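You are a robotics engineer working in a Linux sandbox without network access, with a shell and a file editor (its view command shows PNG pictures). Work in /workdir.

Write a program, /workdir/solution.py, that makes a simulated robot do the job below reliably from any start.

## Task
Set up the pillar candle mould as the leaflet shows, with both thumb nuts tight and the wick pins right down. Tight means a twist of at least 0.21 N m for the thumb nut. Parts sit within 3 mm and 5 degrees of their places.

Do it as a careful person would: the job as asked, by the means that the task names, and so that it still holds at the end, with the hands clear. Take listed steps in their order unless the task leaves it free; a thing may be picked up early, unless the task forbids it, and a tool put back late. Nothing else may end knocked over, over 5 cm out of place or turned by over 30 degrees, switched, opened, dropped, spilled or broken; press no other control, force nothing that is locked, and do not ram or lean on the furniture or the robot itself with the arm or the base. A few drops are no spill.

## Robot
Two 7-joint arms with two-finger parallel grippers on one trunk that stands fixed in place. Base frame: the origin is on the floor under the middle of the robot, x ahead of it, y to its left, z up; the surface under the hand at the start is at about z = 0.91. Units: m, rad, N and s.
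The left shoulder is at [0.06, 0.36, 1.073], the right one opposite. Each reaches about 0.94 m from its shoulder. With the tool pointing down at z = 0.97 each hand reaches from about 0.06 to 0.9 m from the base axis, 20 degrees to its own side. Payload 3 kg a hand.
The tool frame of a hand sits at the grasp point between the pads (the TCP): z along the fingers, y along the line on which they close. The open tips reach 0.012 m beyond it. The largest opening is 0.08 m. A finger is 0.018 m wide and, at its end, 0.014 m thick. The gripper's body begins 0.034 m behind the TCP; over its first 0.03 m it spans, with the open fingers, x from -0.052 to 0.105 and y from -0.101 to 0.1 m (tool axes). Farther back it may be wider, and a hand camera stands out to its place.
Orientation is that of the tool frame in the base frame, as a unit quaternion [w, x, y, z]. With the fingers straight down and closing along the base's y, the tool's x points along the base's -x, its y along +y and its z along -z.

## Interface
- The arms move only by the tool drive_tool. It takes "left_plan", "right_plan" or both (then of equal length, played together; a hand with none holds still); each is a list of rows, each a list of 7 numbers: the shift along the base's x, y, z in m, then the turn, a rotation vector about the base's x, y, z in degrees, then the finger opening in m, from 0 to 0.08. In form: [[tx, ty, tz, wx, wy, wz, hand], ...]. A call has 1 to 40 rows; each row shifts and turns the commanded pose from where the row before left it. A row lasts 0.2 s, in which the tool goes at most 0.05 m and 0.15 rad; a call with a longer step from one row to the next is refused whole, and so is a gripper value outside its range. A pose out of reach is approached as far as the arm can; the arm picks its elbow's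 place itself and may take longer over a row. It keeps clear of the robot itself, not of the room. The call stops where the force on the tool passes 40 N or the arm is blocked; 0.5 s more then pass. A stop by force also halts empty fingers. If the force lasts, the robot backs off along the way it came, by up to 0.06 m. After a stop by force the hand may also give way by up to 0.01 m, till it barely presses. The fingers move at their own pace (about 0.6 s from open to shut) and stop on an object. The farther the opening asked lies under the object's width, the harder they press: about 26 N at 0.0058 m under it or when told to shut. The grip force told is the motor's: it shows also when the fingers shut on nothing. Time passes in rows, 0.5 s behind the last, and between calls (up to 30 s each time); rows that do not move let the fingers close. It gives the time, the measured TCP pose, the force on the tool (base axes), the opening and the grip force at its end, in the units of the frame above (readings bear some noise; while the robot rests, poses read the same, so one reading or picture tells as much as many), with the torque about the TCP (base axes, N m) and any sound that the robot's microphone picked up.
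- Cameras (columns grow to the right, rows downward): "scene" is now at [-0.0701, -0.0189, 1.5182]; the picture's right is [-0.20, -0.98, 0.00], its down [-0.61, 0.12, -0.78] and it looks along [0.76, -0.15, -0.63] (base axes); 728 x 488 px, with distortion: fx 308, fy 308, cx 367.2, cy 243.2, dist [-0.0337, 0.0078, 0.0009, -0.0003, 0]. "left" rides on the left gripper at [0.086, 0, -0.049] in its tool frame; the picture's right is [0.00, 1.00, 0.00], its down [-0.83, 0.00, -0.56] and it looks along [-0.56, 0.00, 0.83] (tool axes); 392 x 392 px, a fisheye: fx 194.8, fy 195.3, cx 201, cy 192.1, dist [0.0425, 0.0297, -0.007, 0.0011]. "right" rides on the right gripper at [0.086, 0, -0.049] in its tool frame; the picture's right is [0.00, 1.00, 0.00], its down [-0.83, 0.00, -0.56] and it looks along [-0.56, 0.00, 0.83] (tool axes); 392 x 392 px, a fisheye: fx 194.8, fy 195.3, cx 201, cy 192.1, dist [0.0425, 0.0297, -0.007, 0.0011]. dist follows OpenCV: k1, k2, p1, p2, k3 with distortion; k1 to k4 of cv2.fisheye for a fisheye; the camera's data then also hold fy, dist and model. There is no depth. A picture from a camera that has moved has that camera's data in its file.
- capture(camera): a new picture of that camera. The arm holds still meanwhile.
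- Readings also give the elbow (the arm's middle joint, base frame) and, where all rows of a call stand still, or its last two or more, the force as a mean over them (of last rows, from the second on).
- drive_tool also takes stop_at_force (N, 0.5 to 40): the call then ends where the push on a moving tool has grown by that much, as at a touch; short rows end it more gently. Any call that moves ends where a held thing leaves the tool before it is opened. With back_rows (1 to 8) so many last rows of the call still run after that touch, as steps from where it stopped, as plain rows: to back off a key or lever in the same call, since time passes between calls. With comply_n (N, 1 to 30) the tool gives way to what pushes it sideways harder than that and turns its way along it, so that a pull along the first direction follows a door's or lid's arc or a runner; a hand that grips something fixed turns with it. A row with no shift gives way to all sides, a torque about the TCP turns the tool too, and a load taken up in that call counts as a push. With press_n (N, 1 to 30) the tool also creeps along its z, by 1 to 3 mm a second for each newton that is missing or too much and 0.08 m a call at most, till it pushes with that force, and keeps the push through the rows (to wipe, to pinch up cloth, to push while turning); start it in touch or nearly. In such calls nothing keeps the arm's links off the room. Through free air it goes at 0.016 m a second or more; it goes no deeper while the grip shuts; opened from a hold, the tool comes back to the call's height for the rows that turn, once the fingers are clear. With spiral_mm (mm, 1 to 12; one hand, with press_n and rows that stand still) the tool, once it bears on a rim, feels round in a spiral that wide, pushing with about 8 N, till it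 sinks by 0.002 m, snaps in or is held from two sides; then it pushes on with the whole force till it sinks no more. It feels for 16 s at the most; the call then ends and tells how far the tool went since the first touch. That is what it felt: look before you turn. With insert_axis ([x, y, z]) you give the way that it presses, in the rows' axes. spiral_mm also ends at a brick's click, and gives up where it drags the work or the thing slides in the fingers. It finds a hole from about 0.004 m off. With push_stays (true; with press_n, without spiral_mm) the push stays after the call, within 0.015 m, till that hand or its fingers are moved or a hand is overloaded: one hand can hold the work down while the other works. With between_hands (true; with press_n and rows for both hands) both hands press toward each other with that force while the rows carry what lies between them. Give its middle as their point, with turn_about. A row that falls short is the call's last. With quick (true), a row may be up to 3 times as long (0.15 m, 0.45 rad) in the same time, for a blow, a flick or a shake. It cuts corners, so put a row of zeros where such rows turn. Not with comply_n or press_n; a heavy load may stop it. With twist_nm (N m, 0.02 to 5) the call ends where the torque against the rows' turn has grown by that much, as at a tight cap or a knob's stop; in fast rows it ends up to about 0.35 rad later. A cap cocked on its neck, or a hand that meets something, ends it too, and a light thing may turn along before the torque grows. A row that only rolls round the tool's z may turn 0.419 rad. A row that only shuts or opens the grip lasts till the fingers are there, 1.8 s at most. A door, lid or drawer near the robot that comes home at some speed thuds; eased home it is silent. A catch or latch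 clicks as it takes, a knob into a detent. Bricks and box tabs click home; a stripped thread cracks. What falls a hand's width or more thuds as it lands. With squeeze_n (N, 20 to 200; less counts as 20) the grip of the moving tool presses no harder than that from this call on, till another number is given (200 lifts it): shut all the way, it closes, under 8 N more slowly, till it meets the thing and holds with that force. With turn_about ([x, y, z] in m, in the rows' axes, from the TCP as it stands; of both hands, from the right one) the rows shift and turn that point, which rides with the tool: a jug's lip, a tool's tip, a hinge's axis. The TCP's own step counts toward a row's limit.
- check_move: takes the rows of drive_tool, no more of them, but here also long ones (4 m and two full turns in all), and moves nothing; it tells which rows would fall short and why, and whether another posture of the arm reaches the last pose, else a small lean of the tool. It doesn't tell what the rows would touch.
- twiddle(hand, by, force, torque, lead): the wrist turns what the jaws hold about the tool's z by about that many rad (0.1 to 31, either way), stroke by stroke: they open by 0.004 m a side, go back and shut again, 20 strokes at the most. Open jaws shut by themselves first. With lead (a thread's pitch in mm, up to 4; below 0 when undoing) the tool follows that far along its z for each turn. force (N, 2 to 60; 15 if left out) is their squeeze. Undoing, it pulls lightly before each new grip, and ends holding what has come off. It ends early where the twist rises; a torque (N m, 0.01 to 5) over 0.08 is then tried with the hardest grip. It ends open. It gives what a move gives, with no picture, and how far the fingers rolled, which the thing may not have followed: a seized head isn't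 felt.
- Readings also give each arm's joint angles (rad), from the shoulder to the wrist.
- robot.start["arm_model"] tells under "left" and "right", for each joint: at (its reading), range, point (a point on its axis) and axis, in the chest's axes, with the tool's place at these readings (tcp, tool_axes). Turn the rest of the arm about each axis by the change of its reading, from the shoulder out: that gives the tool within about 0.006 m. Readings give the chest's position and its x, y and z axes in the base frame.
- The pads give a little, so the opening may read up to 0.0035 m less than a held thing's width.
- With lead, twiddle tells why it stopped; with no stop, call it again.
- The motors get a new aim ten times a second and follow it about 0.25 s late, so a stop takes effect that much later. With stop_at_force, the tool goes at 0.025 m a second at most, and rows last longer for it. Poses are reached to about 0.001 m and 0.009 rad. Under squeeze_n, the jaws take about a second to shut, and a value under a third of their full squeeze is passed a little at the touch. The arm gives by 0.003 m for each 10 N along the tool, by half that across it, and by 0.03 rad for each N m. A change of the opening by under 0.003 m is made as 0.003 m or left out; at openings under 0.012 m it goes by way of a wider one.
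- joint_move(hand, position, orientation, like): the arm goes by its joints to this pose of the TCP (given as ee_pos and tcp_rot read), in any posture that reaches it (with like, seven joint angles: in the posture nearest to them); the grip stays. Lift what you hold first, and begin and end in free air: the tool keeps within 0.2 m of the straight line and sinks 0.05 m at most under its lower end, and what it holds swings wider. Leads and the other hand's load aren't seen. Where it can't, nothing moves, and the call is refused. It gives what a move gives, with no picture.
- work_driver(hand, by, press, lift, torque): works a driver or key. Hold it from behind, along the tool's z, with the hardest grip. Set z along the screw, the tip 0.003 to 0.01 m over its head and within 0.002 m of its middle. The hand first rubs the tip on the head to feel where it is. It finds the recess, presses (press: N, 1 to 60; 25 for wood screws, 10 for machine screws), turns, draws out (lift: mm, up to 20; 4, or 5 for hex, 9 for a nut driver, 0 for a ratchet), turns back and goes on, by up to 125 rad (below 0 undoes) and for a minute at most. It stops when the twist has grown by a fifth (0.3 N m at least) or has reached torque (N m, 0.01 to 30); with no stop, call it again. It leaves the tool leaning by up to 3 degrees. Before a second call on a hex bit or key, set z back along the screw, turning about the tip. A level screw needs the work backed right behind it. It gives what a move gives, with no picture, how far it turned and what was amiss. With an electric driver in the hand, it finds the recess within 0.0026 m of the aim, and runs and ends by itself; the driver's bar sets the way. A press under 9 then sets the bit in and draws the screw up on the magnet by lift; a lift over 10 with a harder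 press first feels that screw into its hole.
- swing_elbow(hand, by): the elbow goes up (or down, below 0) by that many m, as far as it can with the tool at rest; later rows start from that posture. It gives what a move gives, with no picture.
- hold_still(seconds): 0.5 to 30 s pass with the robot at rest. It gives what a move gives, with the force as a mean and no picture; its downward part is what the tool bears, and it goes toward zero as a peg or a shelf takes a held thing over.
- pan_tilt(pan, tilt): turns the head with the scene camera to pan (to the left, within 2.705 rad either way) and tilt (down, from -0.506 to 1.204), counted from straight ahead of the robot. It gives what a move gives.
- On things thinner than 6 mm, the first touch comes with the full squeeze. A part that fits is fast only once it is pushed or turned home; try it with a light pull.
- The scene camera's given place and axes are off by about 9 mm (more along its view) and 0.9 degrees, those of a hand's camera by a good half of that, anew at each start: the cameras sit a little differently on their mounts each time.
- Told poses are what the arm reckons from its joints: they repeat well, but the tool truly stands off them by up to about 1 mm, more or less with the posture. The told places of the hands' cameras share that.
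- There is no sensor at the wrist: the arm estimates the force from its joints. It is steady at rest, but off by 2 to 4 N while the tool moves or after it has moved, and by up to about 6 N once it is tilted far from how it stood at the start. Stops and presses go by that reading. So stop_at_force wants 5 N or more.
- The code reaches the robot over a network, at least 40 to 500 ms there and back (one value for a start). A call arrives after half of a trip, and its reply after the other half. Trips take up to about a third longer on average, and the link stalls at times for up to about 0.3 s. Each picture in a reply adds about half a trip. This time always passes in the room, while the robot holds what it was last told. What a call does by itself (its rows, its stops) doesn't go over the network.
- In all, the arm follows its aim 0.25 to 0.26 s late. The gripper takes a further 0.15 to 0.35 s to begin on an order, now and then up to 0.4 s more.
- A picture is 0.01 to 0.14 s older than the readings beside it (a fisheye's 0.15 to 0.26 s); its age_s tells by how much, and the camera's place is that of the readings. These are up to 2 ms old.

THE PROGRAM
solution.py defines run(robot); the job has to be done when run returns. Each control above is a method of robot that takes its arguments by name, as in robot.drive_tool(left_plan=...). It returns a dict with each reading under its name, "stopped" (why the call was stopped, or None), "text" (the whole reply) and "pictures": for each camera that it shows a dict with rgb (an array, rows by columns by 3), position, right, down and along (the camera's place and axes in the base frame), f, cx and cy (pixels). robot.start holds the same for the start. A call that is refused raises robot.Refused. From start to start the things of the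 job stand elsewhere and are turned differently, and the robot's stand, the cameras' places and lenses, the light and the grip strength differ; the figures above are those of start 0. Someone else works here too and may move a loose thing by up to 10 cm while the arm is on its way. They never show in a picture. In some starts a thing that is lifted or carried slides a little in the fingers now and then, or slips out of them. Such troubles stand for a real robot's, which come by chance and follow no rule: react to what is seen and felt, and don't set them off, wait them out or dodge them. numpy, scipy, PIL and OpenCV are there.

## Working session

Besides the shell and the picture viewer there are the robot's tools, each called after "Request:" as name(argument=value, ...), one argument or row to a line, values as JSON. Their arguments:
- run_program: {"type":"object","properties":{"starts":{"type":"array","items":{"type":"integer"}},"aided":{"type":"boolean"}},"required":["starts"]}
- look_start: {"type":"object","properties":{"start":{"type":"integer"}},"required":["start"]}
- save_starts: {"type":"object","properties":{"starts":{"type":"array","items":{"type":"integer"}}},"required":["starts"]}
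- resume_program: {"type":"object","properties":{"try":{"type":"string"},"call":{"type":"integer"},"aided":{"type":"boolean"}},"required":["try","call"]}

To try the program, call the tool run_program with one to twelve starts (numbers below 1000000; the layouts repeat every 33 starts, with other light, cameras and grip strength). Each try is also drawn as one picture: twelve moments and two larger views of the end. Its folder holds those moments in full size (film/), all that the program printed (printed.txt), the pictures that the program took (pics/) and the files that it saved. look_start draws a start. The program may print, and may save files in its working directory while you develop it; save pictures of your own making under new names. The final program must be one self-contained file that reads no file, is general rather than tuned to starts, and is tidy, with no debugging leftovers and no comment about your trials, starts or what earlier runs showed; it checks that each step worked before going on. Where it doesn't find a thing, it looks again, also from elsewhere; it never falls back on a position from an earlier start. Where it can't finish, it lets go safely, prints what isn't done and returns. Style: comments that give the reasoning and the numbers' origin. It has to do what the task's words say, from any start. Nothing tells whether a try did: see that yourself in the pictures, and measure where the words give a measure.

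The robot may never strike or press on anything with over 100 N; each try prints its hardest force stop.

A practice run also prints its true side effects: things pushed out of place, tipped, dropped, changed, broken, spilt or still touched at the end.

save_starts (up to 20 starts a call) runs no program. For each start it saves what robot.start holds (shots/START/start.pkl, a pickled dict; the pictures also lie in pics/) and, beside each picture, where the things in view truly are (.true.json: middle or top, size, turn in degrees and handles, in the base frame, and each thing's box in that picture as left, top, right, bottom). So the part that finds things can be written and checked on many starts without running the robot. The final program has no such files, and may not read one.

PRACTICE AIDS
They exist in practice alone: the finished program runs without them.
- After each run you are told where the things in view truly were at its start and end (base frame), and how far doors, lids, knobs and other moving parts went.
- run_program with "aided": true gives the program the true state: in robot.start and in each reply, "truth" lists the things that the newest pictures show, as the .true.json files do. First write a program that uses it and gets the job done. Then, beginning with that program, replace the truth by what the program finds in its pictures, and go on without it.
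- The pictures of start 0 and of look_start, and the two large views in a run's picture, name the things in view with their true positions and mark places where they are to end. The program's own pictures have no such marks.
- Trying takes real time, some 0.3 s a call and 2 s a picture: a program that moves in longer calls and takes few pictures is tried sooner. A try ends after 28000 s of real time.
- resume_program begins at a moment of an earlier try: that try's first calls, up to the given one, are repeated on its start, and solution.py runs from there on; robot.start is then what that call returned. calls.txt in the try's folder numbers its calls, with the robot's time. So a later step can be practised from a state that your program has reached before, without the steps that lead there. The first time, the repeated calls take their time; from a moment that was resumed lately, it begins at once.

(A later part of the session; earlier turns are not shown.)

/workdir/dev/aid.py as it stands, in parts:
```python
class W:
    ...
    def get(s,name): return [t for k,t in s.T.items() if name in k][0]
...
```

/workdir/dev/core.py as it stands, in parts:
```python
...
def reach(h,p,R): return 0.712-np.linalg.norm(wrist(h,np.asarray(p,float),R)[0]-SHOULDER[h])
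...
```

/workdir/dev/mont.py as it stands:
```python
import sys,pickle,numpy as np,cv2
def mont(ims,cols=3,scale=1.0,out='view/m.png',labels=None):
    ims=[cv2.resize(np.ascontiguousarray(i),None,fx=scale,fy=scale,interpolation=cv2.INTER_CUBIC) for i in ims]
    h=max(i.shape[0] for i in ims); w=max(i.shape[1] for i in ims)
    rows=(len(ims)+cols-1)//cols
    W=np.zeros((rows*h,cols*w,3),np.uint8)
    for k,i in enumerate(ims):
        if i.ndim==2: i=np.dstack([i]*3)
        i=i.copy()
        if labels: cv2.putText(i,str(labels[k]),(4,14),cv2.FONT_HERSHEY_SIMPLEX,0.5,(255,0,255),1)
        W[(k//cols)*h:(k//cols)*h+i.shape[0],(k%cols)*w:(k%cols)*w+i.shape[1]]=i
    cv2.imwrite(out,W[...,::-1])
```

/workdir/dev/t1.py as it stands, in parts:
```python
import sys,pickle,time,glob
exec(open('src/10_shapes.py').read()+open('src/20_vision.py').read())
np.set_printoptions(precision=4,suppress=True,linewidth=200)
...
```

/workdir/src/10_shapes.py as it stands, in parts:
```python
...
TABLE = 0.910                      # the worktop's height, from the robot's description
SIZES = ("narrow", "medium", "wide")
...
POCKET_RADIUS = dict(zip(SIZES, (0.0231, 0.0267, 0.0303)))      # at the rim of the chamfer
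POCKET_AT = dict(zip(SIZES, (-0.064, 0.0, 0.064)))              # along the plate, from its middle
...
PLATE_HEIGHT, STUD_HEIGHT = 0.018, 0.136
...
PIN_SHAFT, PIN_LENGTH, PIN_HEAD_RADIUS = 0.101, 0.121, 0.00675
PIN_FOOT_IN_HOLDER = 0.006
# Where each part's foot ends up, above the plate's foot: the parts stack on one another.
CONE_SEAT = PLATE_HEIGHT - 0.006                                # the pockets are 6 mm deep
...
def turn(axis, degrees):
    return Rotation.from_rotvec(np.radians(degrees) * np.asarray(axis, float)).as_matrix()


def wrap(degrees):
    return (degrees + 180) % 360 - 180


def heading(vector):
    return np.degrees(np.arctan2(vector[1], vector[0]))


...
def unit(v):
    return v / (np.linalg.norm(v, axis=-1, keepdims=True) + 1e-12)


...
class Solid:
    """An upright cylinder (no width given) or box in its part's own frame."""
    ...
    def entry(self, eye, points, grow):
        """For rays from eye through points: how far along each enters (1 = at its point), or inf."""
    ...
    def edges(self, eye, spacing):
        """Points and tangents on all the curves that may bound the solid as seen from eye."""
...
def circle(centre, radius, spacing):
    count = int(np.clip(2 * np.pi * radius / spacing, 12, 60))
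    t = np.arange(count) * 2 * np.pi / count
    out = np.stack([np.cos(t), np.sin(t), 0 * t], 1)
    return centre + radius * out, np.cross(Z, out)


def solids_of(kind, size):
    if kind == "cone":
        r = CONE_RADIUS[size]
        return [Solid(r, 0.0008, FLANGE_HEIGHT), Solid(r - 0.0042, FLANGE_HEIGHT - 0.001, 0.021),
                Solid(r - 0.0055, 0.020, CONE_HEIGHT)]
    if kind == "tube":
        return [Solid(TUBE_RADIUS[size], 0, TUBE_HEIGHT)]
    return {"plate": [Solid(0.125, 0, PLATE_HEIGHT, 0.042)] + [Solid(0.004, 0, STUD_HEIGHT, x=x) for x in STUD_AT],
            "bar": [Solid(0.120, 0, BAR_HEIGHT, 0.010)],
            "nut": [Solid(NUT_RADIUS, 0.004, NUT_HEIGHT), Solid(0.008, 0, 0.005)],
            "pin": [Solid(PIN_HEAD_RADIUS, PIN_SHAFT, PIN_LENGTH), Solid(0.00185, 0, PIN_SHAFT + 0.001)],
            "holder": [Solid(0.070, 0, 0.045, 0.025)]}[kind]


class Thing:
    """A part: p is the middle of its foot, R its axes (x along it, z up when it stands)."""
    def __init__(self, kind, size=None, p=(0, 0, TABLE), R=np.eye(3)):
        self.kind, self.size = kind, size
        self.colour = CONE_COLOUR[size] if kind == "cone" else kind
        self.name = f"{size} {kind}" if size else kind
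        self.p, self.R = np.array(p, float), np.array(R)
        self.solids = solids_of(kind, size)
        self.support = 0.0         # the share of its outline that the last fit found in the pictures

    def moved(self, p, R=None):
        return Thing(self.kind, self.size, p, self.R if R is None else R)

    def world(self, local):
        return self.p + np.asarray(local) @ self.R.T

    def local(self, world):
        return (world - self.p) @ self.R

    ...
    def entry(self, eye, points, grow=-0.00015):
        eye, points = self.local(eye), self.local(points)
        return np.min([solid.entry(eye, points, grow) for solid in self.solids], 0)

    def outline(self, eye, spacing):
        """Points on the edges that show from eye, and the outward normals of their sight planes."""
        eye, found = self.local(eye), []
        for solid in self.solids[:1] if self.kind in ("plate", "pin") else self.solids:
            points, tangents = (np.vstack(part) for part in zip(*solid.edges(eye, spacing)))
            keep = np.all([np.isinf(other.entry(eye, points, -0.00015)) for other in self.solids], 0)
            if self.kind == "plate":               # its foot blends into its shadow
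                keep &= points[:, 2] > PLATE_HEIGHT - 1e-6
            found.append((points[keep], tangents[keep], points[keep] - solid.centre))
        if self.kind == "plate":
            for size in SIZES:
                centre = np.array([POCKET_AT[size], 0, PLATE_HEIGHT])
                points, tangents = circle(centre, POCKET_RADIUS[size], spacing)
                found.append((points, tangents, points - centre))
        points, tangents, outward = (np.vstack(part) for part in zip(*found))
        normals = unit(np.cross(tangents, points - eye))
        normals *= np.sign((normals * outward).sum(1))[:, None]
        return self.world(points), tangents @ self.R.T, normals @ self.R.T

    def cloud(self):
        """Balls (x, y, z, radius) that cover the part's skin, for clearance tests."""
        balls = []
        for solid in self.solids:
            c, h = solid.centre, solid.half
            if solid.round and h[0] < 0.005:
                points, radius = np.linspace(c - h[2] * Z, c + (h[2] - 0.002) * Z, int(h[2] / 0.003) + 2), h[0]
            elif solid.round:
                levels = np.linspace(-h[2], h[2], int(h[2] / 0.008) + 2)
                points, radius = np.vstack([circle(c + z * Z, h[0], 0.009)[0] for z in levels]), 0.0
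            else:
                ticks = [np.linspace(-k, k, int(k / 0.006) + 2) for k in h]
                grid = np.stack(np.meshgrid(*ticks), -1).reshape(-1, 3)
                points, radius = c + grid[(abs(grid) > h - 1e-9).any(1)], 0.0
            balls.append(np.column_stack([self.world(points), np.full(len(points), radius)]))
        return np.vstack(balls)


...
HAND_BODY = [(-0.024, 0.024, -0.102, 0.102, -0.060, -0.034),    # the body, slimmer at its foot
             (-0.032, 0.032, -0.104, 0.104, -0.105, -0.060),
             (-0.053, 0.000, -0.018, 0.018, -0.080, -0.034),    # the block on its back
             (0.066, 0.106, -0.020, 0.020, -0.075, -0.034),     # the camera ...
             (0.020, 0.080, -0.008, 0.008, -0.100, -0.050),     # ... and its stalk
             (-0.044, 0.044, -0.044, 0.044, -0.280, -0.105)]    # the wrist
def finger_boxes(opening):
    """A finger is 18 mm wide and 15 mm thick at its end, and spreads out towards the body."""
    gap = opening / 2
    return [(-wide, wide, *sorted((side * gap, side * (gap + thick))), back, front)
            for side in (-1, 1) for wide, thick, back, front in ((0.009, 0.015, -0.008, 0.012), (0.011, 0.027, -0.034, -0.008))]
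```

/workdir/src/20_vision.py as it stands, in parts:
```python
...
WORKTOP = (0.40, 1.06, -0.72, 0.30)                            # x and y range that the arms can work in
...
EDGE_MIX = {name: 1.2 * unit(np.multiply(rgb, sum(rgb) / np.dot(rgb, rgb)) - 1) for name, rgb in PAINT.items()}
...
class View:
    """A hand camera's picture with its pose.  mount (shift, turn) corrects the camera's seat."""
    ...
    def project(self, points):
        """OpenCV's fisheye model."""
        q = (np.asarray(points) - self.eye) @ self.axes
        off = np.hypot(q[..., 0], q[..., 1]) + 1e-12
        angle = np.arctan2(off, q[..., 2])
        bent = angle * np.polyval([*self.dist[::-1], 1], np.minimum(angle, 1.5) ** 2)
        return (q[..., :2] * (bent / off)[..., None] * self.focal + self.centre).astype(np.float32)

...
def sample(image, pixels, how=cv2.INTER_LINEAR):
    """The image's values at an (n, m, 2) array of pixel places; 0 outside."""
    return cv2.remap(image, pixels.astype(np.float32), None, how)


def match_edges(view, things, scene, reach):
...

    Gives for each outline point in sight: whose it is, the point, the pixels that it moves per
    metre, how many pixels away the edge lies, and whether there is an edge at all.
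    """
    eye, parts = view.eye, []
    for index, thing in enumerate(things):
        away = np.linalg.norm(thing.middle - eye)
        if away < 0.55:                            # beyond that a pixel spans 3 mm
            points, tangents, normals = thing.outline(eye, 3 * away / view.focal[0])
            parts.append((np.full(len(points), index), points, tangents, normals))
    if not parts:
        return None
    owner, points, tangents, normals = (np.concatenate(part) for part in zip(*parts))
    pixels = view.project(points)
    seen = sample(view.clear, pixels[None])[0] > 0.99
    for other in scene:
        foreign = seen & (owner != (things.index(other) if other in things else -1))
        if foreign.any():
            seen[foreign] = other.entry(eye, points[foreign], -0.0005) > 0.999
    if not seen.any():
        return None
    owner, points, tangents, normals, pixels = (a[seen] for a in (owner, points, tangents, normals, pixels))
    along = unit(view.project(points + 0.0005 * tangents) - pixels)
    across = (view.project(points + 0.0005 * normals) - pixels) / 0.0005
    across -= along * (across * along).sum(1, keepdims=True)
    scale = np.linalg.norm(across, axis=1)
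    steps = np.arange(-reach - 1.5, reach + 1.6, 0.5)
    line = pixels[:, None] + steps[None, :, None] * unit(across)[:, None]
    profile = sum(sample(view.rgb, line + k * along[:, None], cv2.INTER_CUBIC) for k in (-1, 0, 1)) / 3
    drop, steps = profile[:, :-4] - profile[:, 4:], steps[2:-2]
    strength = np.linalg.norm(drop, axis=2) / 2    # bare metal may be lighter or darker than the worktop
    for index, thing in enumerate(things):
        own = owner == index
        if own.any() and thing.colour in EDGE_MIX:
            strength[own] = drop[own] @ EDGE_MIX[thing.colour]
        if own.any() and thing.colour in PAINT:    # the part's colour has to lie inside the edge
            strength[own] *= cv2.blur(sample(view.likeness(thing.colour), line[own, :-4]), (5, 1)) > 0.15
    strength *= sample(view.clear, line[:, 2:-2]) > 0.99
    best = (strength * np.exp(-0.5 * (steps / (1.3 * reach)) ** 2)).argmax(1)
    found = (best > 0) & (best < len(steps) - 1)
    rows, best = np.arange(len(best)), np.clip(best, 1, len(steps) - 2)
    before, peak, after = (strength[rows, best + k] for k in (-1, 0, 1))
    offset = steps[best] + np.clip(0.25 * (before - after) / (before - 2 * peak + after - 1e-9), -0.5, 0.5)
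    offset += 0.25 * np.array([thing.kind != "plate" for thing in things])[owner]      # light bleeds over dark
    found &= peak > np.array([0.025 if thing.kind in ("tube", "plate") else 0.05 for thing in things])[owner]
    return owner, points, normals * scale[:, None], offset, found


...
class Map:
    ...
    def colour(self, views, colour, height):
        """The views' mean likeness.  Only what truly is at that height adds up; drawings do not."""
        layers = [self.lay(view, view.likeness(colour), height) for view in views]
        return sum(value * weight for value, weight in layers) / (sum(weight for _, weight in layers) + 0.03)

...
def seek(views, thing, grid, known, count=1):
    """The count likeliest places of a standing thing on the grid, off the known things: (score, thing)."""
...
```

```bash
cd /workdir && python3 - <<'EOF'
s=open('src/10_shapes.py').read()
s=s.replace('''            "holder": [Solid(0.070, 0, 0.045, 0.025)]}[kind]
''','''            "holder": [Solid(0.070, 0, 0.045, 0.025)],
            "leaflet": [Solid(0.003, 0, 0.305, 0.22)]}[kind]      # an A3 sheet, with 1 cm to spare each side
''')
s=s.replace('''        self.support = 0.0         # the share of its outline that the last fit found in the pictures
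''','''        self.support = 0.0         # the share of its outline that the last fit found in the pictures
        self.seat = None           # where its foot belongs, in the plate's frame
        self.rims = {}             # the open holes in its top: place along it, and radius
        if kind in ("plate", "bar"):
            self.rims = {POCKET_AT[s]: POCKET_RADIUS[s] if kind == "plate" else WICK_HOLE_RADIUS for s in SIZES}
''')
s=s.replace('''PIN_FOOT_IN_HOLDER = 0.006
''','''WICK_HOLE_RADIUS = 0.0039                                       # in the bar, at the rim of the chamfer
PINS_IN_HOLDER = [(x, 0, 0.006) for x in (-0.045, 0, 0.045)]    # their feet, in the holder's frame
LEAFLET_LEAN = 29
''')
a=s.index('    def outline(self'); b=s.index('    def cloud(self')
s=s[:a]+'''    def outline(self, eye, spacing):
        """The edges that show from eye: points, tangents, outward normals of their sight planes,
        and which of them are plain steps of brightness rather than the border of a colour."""
        eye, found = self.local(eye), []
        for solid in self.solids:
            if solid.half[0] < 1.2 * spacing:      # a stud or shaft under 7 pixels wide is a mere line
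                continue
            points, tangents = (np.vstack(part) for part in zip(*solid.edges(eye, spacing)))
            keep = np.all([np.isinf(other.entry(eye, points, -0.00015)) for other in self.solids], 0)
            if self.kind == "plate":               # its foot blends into its shadow; the studs' tips are rounded
                keep &= (points[:, 2] > PLATE_HEIGHT - 1e-6) & (points[:, 2] < STUD_HEIGHT - 0.003)
            found.append((points[keep], tangents[keep], points[keep] - solid.centre, np.full(keep.sum(), self.kind == "plate")))
        for x, radius in self.rims.items():
            centre = np.array([x, 0, 2 * self.solids[0].half[2]])
            points, tangents = circle(centre, radius, spacing)
            if self.kind == "plate" or radius > 2 * spacing:
                found.append((points, tangents, points - centre, np.ones(len(points), bool)))
        points, tangents, outward, plain = (np.concatenate(part) for part in zip(*found))
        normals = unit(np.cross(tangents, points - eye))
        normals *= np.sign((normals * outward).sum(1))[:, None]
        return self.world(points), tangents @ self.R.T, normals @ self.R.T, plain

'''+s[b:]
s=s.replace('''            if solid.half[0] < 1.2 * spacing:      # a stud or shaft under 7 pixels wide is a mere line
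''','''            if solid is not self.solids[0] and solid.half[0] < 0.6 * spacing:     # too thin to show two edges
''')
open('src/10_shapes.py','w').write(s)

s=open('src/20_vision.py').read()
s=s.replace('''            points, tangents, normals = thing.outline(eye, 3 * away / view.focal[0])
            parts.append((np.full(len(points), index), points, tangents, normals))
''','''            outline = thing.outline(eye, 3 * away / view.focal[0])
            parts.append((np.full(len(outline[0]), index), *outline))
''')
s=s.replace("owner, points, tangents, normals = (np.concatenate","owner, points, tangents, normals, plain = (np.concatenate")
s=s.replace("owner, points, tangents, normals, pixels = (a[seen] for a in (owner, points, tangents, normals, pixels))","owner, points, tangents, normals, plain, pixels = (a[seen] for a in (owner, points, tangents, normals, plain, pixels))")
s=s.replace("        own = owner == index\n        if own.any() and thing.colour in EDGE_MIX","        own = (owner == index) & ~plain\n        if own.any() and thing.colour in EDGE_MIX")
s=s.replace('''    offset += 0.25 * np.array([thing.kind != "plate" for thing in things])[owner]      # light bleeds over dark
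''','''    offset += 0.25 * ~plain                        # the light worktop bleeds a quarter pixel over a part
''')
s+='''

def find_leaflet(views):
    """The leaflet, as the leaning plane on which the pictures' ink agrees best, or None."""
    def ink(view):
        grey, clear = np.log(view.rgb.min(2)), view.clear
        fine, coarse = (cv2.GaussianBlur(grey * clear, (0, 0), k) / (cv2.GaussianBlur(clear, (0, 0), k) + 1e-3) for k in (3, 9))
        return np.clip(fine - coarse, -0.1, 0.1)

    def agreement(x, yaw):
        """For each upright strip of the plane, the mean product of the ink in pairs of pictures."""
        sheet = Thing("leaflet", p=(x, np.mean(WORKTOP[2:]), TABLE), R=turn(Z, yaw) @ turn(Y, LEAFLET_LEAN))
        points = sheet.world(np.stack(np.meshgrid(0, across, np.arange(0.01, 0.29, 0.012)), -1)[:, 0])
        values, weights = [], []
        for view, image in zip(views, inks):
            pixels = view.project(points)
            weights.append(sample(view.clear, pixels) * np.minimum(0.35 / np.linalg.norm(points - view.eye, axis=2), 1) ** 2)
            values.append(sample(image, pixels) * weights[-1])
        pairs = [np.sum(a, 0) ** 2 - np.sum(np.square(a), 0) for a in (values, weights)]
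        strips = np.convolve((pairs[0] / (pairs[1] + 0.3)).mean(1), np.ones(41) / 41, "same")      # the sheet's width
        return strips.max(), x, yaw, sheet.moved(sheet.world(across[strips.argmax()] * Y))

    inks, across = [ink(view) for view in views], np.arange(-0.45, 0.45, 0.01)
    coarse = [agreement(x, yaw) for x in np.arange(0.70, 1.02, 0.012) for yaw in range(-20, 21, 5)]
    _, x0, yaw0, _ = max(coarse, key=lambda result: result[0])
    score, _, _, sheet = max((agreement(x0 + x, yaw0 + yaw) for x in np.linspace(-0.008, 0.008, 5) for yaw in (-3, -1.5, 0, 1.5, 3)),
                             key=lambda result: result[0])
    return sheet if score > 2 * np.median([result[0] for result in coarse]) else None
'''
open('src/20_vision.py','w').write(s)
EOF
cat > src/30_motion.py <<'EOF'


# ---------------------------------------------------------------------------------------------
# Moving.  A pose is x, y, z, yaw, lean, roll; lean raises the camera's side of the hand.
# ---------------------------------------------------------------------------------------------
SHOULDER = {"left": np.array([0.06, 0.36, 1.073]), "right": np.array([0.06, -0.36, 1.073])}
DOWN = np.diag([-1.0, 1.0, -1.0])                  # the tool's axes with the fingers straight down
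UP = np.eye(6)[2]
YAW_RANGE = 152                                    # either way from middle_yaw; the last joint has 164
WRIST_REACH = 0.712                                # from the shoulder to the wrist, elbow nearly straight
LINK_RADIUS = 0.06
OVERHEAD = TABLE + STUD_HEIGHT + 0.015             # only the leaflet stands taller than this


def tool_axes(pose):
    return Rotation.from_euler("ZYX", pose[3:], degrees=True).as_matrix() @ DOWN


def middle_yaw(side, point):
    """The yaw at which the last joint is in the middle of its range: the hands sit at 45 degrees on it."""
    return heading(point[:3] - SHOULDER[side]) + (45 if side == "right" else -45)


def pose_of(side, point, axes):
    angles = Rotation.from_matrix(axes @ DOWN).as_euler("ZYX", degrees=True)
    middle = middle_yaw(side, point)
    return np.array([*point, middle + wrap(angles[0] - middle), *angles[1:]])


def wrist_of(side, pose, axes):
    """The middle of the wrist's hinge, and its axis: 0.207 behind the TCP and 0.088 aside (arm model)."""
    back = pose[:3] - 0.207 * axes[:, 2]
    hinge = unit(np.cross(Z, back - SHOULDER[side]))
    return back - 0.088 * unit(np.cross(axes[:, 2], hinge)), hinge


def spare_reach(side, pose):
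    return WRIST_REACH - np.linalg.norm(wrist_of(side, pose, tool_axes(pose))[0] - SHOULDER[side])


def clearance(side, pose, boxes, balls):
    """The least gap between the room (balls, and the worktop) and the hand (boxes) or forearm."""
    axes, boxes = tool_axes(pose), np.array(boxes)
    centres, halves = (boxes[:, 1::2] + boxes[:, ::2]) / 2, (boxes[:, 1::2] - boxes[:, ::2]) / 2
    lows = pose[2] + centres @ axes[2] - halves @ abs(axes[2])
    gaps = [lows[:len(HAND_BODY)].min() - TABLE]
    balls = balls[balls[:, 2] + balls[:, 3] > lows.min()]      # what lies under the fingertips is not in the way
    near = balls[np.linalg.norm(balls[:, :2] - pose[:2], axis=1) < 0.2]
    if len(near):
        q = abs(((near[:, :3] - pose[:3]) @ axes)[:, None] - centres) - halves
        gaps.append(((np.linalg.norm(np.maximum(q, 0), axis=2) + np.minimum(q.max(2), 0)).min(1) - near[:, 3]).min())
    wrist, hinge = wrist_of(side, pose, axes)
    inward, back = unit(SHOULDER[side] - wrist), pose[:3] - 0.207 * axes[:, 2]
    links = np.array([back, (back + wrist) / 2] + [wrist + a * inward + b * hinge for a in (0, 0.08, 0.16) for b in (-0.06, 0, 0.06)])
    gaps.append(links[:, 2].min() - LINK_RADIUS - TABLE)
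    high = balls[balls[:, 2] > links[:, 2].min() - LINK_RADIUS - 0.03]
    if len(high):
        gaps.append(np.linalg.norm(high[:, None, :3] - links, axis=2).min() - LINK_RADIUS)
    return min(gaps)


def steps_between(start, end, stride, degrees=7.5):
    """Poses after start up to end; a row may go 0.05 m and 8.6 degrees."""
    count = int(np.ceil(max(np.linalg.norm((end - start)[:3]) / stride, np.linalg.norm((end - start)[3:]) / degrees, 1)))
    return list(np.linspace(start, end, count + 1)[1:])


class Mishap(Exception):
    """A step did not go as meant; the part has to be looked for and taken up again."""


class GiveUp(Exception):
    """The job cannot go on."""


class Arm:
    def __init__(self, robot, side):
        self.robot, self.side = robot, side
        self.mount = np.zeros(6)                   # the camera's offset from its told seat; found by fit
        self.held, self.hold = None, None          # the part in the fingers; its place and axes in the tool frame
        self.read(robot.start)
        self.aim, self.opening = self.pose, float(np.clip(self.width, 0, 0.08))

    def read(self, reply):
        w, *xyz = reply[f"{self.side}_tcp_rot"]
        self.pose = pose_of(self.side, np.array(reply[f"{self.side}_ee_pos"]), Rotation.from_quat([*xyz, w]).as_matrix())
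        self.width, self.twist = reply[f"{self.side}_width"], reply[f"{self.side}_wrist_torque"][2]
        if self.held:
            self.carry(tool_axes(self.pose))

    def carry(self, axes):
        self.held.p, self.held.R = self.pose[:3] + axes @ self.hold[0], axes @ self.hold[1]

    def note_hold(self, part, view):
        self.held, self.hold = part, ((part.p - view.tcp) @ view.tool, view.tool.T @ part.R)

    def boxes(self):
        """The hand with what it holds."""
        if not self.held:
            return HAND_BODY + finger_boxes(self.opening)
        load = self.held.moved(*self.hold).cloud()
        corners = np.stack([load[:, :3].min(0), load[:, :3].max(0)], 1)
        return HAND_BODY + finger_boxes(self.width) + [tuple(corners.ravel())]

    def follow(self, poses, opening=None, **options):
        """Drive through poses, a row each.  False where the robot stopped or fell short."""
        self.opening = self.opening if opening is None else float(opening)
        for first in range(0, len(poses), 40):
            chain = [self.aim] + poses[first:first + 40]
            rows = [[*(b - a)[:3], *Rotation.from_matrix(tool_axes(b) @ tool_axes(a).T).as_rotvec(degrees=True), self.opening]
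                    for a, b in zip(chain, chain[1:])]
            reply = self.robot.drive_tool(**{f"{self.side}_plan": np.round(rows, 6).tolist()}, **options)
            self.read(reply)
            if reply["stopped"] or "out of reach" in reply["text"]:
                self.aim = self.pose               # the robot, too, takes up again from where it stands
                return False
            self.aim = chain[-1]
        return True

    def go(self, pose, stride=0.04, rest=0, opening=None, **options):
        return self.follow(steps_between(self.aim, pose, stride) + [pose] * rest, opening, **options)

    def fingers(self, opening, **options):
        """The fingers take 0.6 s and begin up to 0.75 s late."""
        self.follow([self.aim] * 5, opening, **options)

    def settle(self, pose):
        """Friction in the joints leaves the tool up to 1 mm and half a degree short: aim past the pose."""
        for _ in range(4):
            miss = pose - self.pose
            if np.linalg.norm(miss[:3]) < 0.00035 and np.linalg.norm(miss[3:]) < 0.2:
                break
            self.go(self.aim + (0.7 if np.linalg.norm(miss[:3]) < 0.001 else 1.0) * miss, stride=0.01, rest=2)

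    def look(self):
        """A picture; the last move has to have ended at rest, as the picture is up to 0.26 s old."""
        view = View(self.robot.capture(camera=self.side)["pictures"][self.side], self.pose[:3], self.width, self.mount)
        if self.held:
            self.carry(view.tool)
        return view

    def travel(self, pose, balls, opening=None):
        """Up, across and down to pose, by the lowest of a few routes that is clear and within reach."""
        def lowest(at):
            return min(np.array(np.meshgrid(b[0:2], b[2:4], b[4:6])).reshape(3, -1).T.dot(tool_axes(at)[2]).min() for b in boxes)

        def margin(route):
            poses = [p for a, b in zip(route, route[1:]) for p in steps_between(a, b, 0.03, 15)]
            return min(min(clearance(self.side, p, boxes, balls) - 0.01, spare_reach(self.side, p) + 0.002) for p in poses)

        boxes, routes = self.boxes(), []
        base = max(OVERHEAD - min(lowest(self.aim), lowest(pose)), min(self.aim[2], pose[2]))
        for height in base + np.array([0, 0.04, 0.08]):
            start, end = (np.array([*p[:2], max(p[2], height), *p[3:]]) for p in (self.aim, pose))
            # Drawn in towards the shoulder, the hand is off the leaflet and can turn whatever its lean.
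            for pull in (0, 0.06, 0.12, 0.2):
                inner = [p - pull * np.append(unit((p[:3] - SHOULDER[self.side]) * [1, 1, 0]), [0, 0, 0]) for p in (start, end)]
                routes.append([start, *inner, end] if pull else [start, end])
        route = next((r for r in routes if margin(r) > 0), None) or max(routes, key=margin)
        if route[0][2] > self.aim[2] + 0.001 and not self.go(route[0], stride=0.03):
            raise Mishap("the hand was stopped on its way up")
        chain = [self.aim] + route[1:]
        poses = [p for a, b in zip(chain, chain[1:]) for p in steps_between(a, b, 0.04)]
        low = pose[2] < route[-1][2] - 0.001
        self.follow(poses + [poses[-1]] * (0 if low else 2), opening)
        if low:
            self.go(pose, stride=0.025, rest=2)
        if np.linalg.norm((self.pose - pose)[:3]) > 0.015:
            raise Mishap("the hand did not get where it was sent")
EOF
cat > dev/wrap.py <<'EOF'


# ---- practice wrapper (not part of the final program) ----
import pickle, time, traceback
_run = run
class _Rec:
    def __init__(s, robot): s.r = robot; s.start = robot.start; s.Refused = robot.Refused; s.log = [('start', {}, robot.start)]; s.t = 0; s.truth = robot.start.get('truth', [])
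    def __getattr__(s, name):
        def call(**kw):
            o = getattr(s.r, name)(**kw); s.log.append((name, kw, o)); s.t = o.get('t', s.t)
            if name == 'capture': s.truth = o.get('truth', [])
            if o.get('stopped') or 'out of reach' in o.get('text', ''): note('stop', str(o.get('stopped'))[:60], 'REACH' if 'out of reach' in o['text'] else '')
            return o
        return call
_REC = None; _NOTES = []
def note(*a):
    _NOTES.append(f'{_REC.t:6.1f} #{len(_REC.log)-1} ' + ' '.join(np.array2string(x, precision=4, suppress_small=True, separator=',').replace(' ', '') if isinstance(x, np.ndarray) else f'{x:.4g}' if isinstance(x, float) else str(x) for x in a))
def run(robot):
    global _REC
    _REC = _Rec(robot)
    try: _run(_REC)
    except Exception: note(traceback.format_exc()); print(traceback.format_exc()[-600:])
    finally:
        if not getattr(robot, 'replay', False):
            pickle.dump(_REC.log, open('log.pkl', 'wb')); open('notes.txt', 'w').write('\n'.join(_NOTES) + '\n')
EOF
```

```text
(no output)
```

```bash
cd /workdir && cat > src/40_bench.py <<'EOF'


# ---------------------------------------------------------------------------------------------
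# Knowing where everything is
# ---------------------------------------------------------------------------------------------
# Viewpoints 0.26 m over the worktop.  They face all ways, which shows up the cameras' offsets.
LOOKOUTS = {"left": [(0.58, 0.10, 1.18, -110, 10, 0), (0.70, 0.10, 1.17, -195, 30, 0)],
            "right": [(0.60, -0.42, 1.18, 0, 0, 0), (0.63, -0.20, 1.18, 5, 0, 0), (0.58, 0.0, 1.18, 20, 0, 0),
                      (0.62, 0.0, 1.17, 120, 15, 0), (0.68, 0.0, 1.17, 205, 30, 0), (0.74, -0.20, 1.17, 190, 30, 0),
                      (0.72, -0.42, 1.17, 175, 30, 0)]}
MORE_LOOKOUTS = [(0.55, -0.50, 1.14, 90, 25, 0), (0.72, -0.45, 1.14, 90, 20, 0), (0.55, -0.25, 1.14, 90, 25, 0),
                 (0.70, -0.18, 1.14, -60, 20, 0), (0.55, 0.0, 1.14, -60, 25, 0), (0.68, 0.02, 1.14, -60, 20, 0)]
PARK = {"left": np.array([0.36, 0.42, 1.24, -40, 0, 0.0]), "right": np.array([0.36, -0.42, 1.24, 40, 0, 0.0])}
SEEN = 0.55                                        # a part is there if this share of its outline shows
TILT = np.eye(6)[[0, 1, 3, 4]]                     # a pin stands loosely in the holder


def motions_of(thing):
    return TILT if thing.kind == "pin" else SLIDE if thing.solids[0].round else SLIDE_AND_TURN


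def identify(views, wanted, grid, known):
    """Put those of the wanted things (all of one colour) that the views show where they stand."""
    options = []
    for _, guess in seek(views, wanted[len(wanted) // 2], grid, known, 2 * len(wanted) + 1):
        if guess.kind == "tube":                   # told apart by their width alone
            variants = [tube.moved(guess.p) for tube in wanted]
        else:
            variants = [guess] + [guess.moved(guess.p, turn(Z, 180) @ guess.R)] * (guess.kind == "plate")
        for variant in variants:
            fit(views, [([variant], motions_of(variant))], known + [variant], (7, 4, 2.5, 2))
        options += variants
    found = []
    for option in sorted(options, key=lambda option: -option.support):
        thing = next((t for t in wanted if t.size == option.size and t not in found), None)
        if thing and option.support > SEEN and all(np.linalg.norm(option.p - other.p) > 0.025 for other in found):
            thing.p, thing.R, thing.support = option.p, option.R, option.support
            found.append(thing)
    note('identify', wanted[0].name, ' '.join(f'{o.support:.2f}' + '*' * any(o.p is t.p for t in found) for o in sorted(options, key=lambda o: -o.support)[:len(wanted) + 2]))
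    return found


class Bench:
    """The arms, and all that is known of the things on the worktop."""

    def __init__(self, robot):
        self.arms = {side: Arm(robot, side) for side in SHOULDER}
        self.plate, self.bar, self.holder = Thing("plate"), Thing("bar"), Thing("holder")
        self.cones, self.tubes = ([Thing(kind, size) for size in SIZES] for kind in ("cone", "tube"))
        self.nuts, self.pins = [Thing("nut") for _ in STUD_AT], [Thing("pin") for _ in SIZES]
        self.scene = []                            # everything found so far
        self.stack = [self.plate]                  # the plate and what has been put on it
        self.floor = None                          # the part of the worktop that is known to be flat

    def balls(self, without=()):
        return np.vstack([thing.cloud() for thing in self.scene if thing not in without])

    def park(self, arm):
        if np.linalg.norm((arm.aim - PARK[arm.side])[:3]) > 0.02:
            arm.travel(PARK[arm.side], self.balls([arm.held]))

    def tour(self, arm, poses):
        views = []
        for pose in poses:
            arm.go(np.array(pose, float), rest=2, opening=0.08)
            views.append(arm.look())
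        return views

    def survey(self):
        """Find every thing, and with them the true seats of both hand cameras."""
        left, right = self.arms["left"], self.arms["right"]
        mounts = [left.mount, right.mount]
        views = [View(arm.robot.start["pictures"][arm.side], arm.pose[:3], arm.width, arm.mount) for arm in (left, right)]
        views += self.tour(left, LOOKOUTS["left"])
        left.go(PARK["left"])
        views += self.tour(right, LOOKOUTS["right"])
        grid, marks = Map(), []
        for thing in self.cones + [self.bar, self.holder]:     # bold colours show even through a cm of error
            marks += [guess for score, guess in seek(views, thing, grid, marks) if score > 0.4]
        fit(views, [([mark], motions_of(mark)) for mark in marks], marks, (14, 10, 7, 5, 3, 2), mounts)
        for more in (MORE_LOOKOUTS, None):
            missing = self.find_all(views, grid)
            if not missing:
                break
            if not more:
                raise GiveUp("I cannot find the " + ", ".join(missing))
            views += self.tour(right, more)
        # The plate takes every part, so it gets four close looks from all round.
        for yaw, lean in ((135, 25), (55, 10), (-25, -10), (-105, 15)):
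            pose = np.array([*self.plate.p[:2], OVERHEAD + 0.025, middle_yaw("right", self.plate.p) + yaw, lean, 0])
            if spare_reach("right", pose) > 0 and clearance("right", pose, right.boxes(), self.balls()) > 0.01:
                right.travel(pose, self.balls())
                views.append(right.look())
        parts = [thing for thing in self.scene if thing.kind != "leaflet"]
        fit(views, [([thing], motions_of(thing)) for thing in parts], self.scene, (4, 3, 2, 2), mounts)
        self.floor = cv2.convexHull(np.vstack([thing.cloud()[:, :2] for thing in parts]).astype(np.float32))
        note('mounts', left.mount, right.mount)

    def find_all(self, views, grid):
        """Add to the scene what the views show; give the names of what is still missing."""
        missing = []
        if not any(thing.kind == "leaflet" for thing in self.scene):
            leaflet = find_leaflet(views)
            self.scene += [leaflet] if leaflet else []
            missing += [] if leaflet else ["leaflet"]
        for things in [[cone] for cone in self.cones] + [[self.bar], [self.holder], [self.plate], self.nuts, self.tubes]:
            wanted = [thing for thing in things if thing not in self.scene]
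            self.scene += identify(views, wanted, grid, self.scene) if wanted else []
            missing += [thing.name for thing in wanted if thing not in self.scene]
        for pin, foot in zip(self.pins, PINS_IN_HOLDER):
            if pin not in self.scene and self.holder in self.scene:
                pin.p, pin.R = self.holder.world(foot), np.eye(3)
                fit(views, [([pin], SLIDE)], self.scene + [pin], (6, 4, 2.5, 2))
                self.scene += [pin] * int(pin.support > 0.4)
                note('pin', pin.support, (pin.p - self.holder.world(foot)) @ self.holder.R)
            missing += ["wick pin"] * (pin not in self.scene)
        return missing
EOF
cat > dev/sv2.py <<'EOF'


def run(robot):
    bench = Bench(robot)
    bench.survey()
    globals()['BENCH'] = bench
EOF
cat src/[1-4]*.py dev/sv2.py dev/wrap.py > solution.py && python3 -c "import ast;ast.parse(open('solution.py').read())"
cat > dev/replay.py <<'EOF'
import sys,pickle,glob,time,numpy as np
sys.path.insert(0,'dev')
from mont import mont
np.set_printoptions(precision=4,suppress=True,linewidth=200)
class End(BaseException): pass
class Fake:
    replay=True
    class Refused(Exception): pass
    def __init__(s,r,stop=None): s.log=pickle.load(open(r+'/log.pkl','rb')); s.start=s.log[0][2]; s.i=0; s.stop=stop
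    def __getattr__(s,name):
        def call(**kw):
            s.i+=1
            if s.i>=len(s.log) or s.log[s.i][0]!=name or (s.stop and s.i>s.stop): raise End(f'diverged/ended at {s.i} {name}')
            return s.log[s.i][2]
        return call
def truths(log):
    T={}
    for _,_,o in log:
        for t in o.get('truth',[]): T[(t['name'],tuple(t['centre']))]=t
    return list(T.values())
EOF
```

```text
(no output)
```

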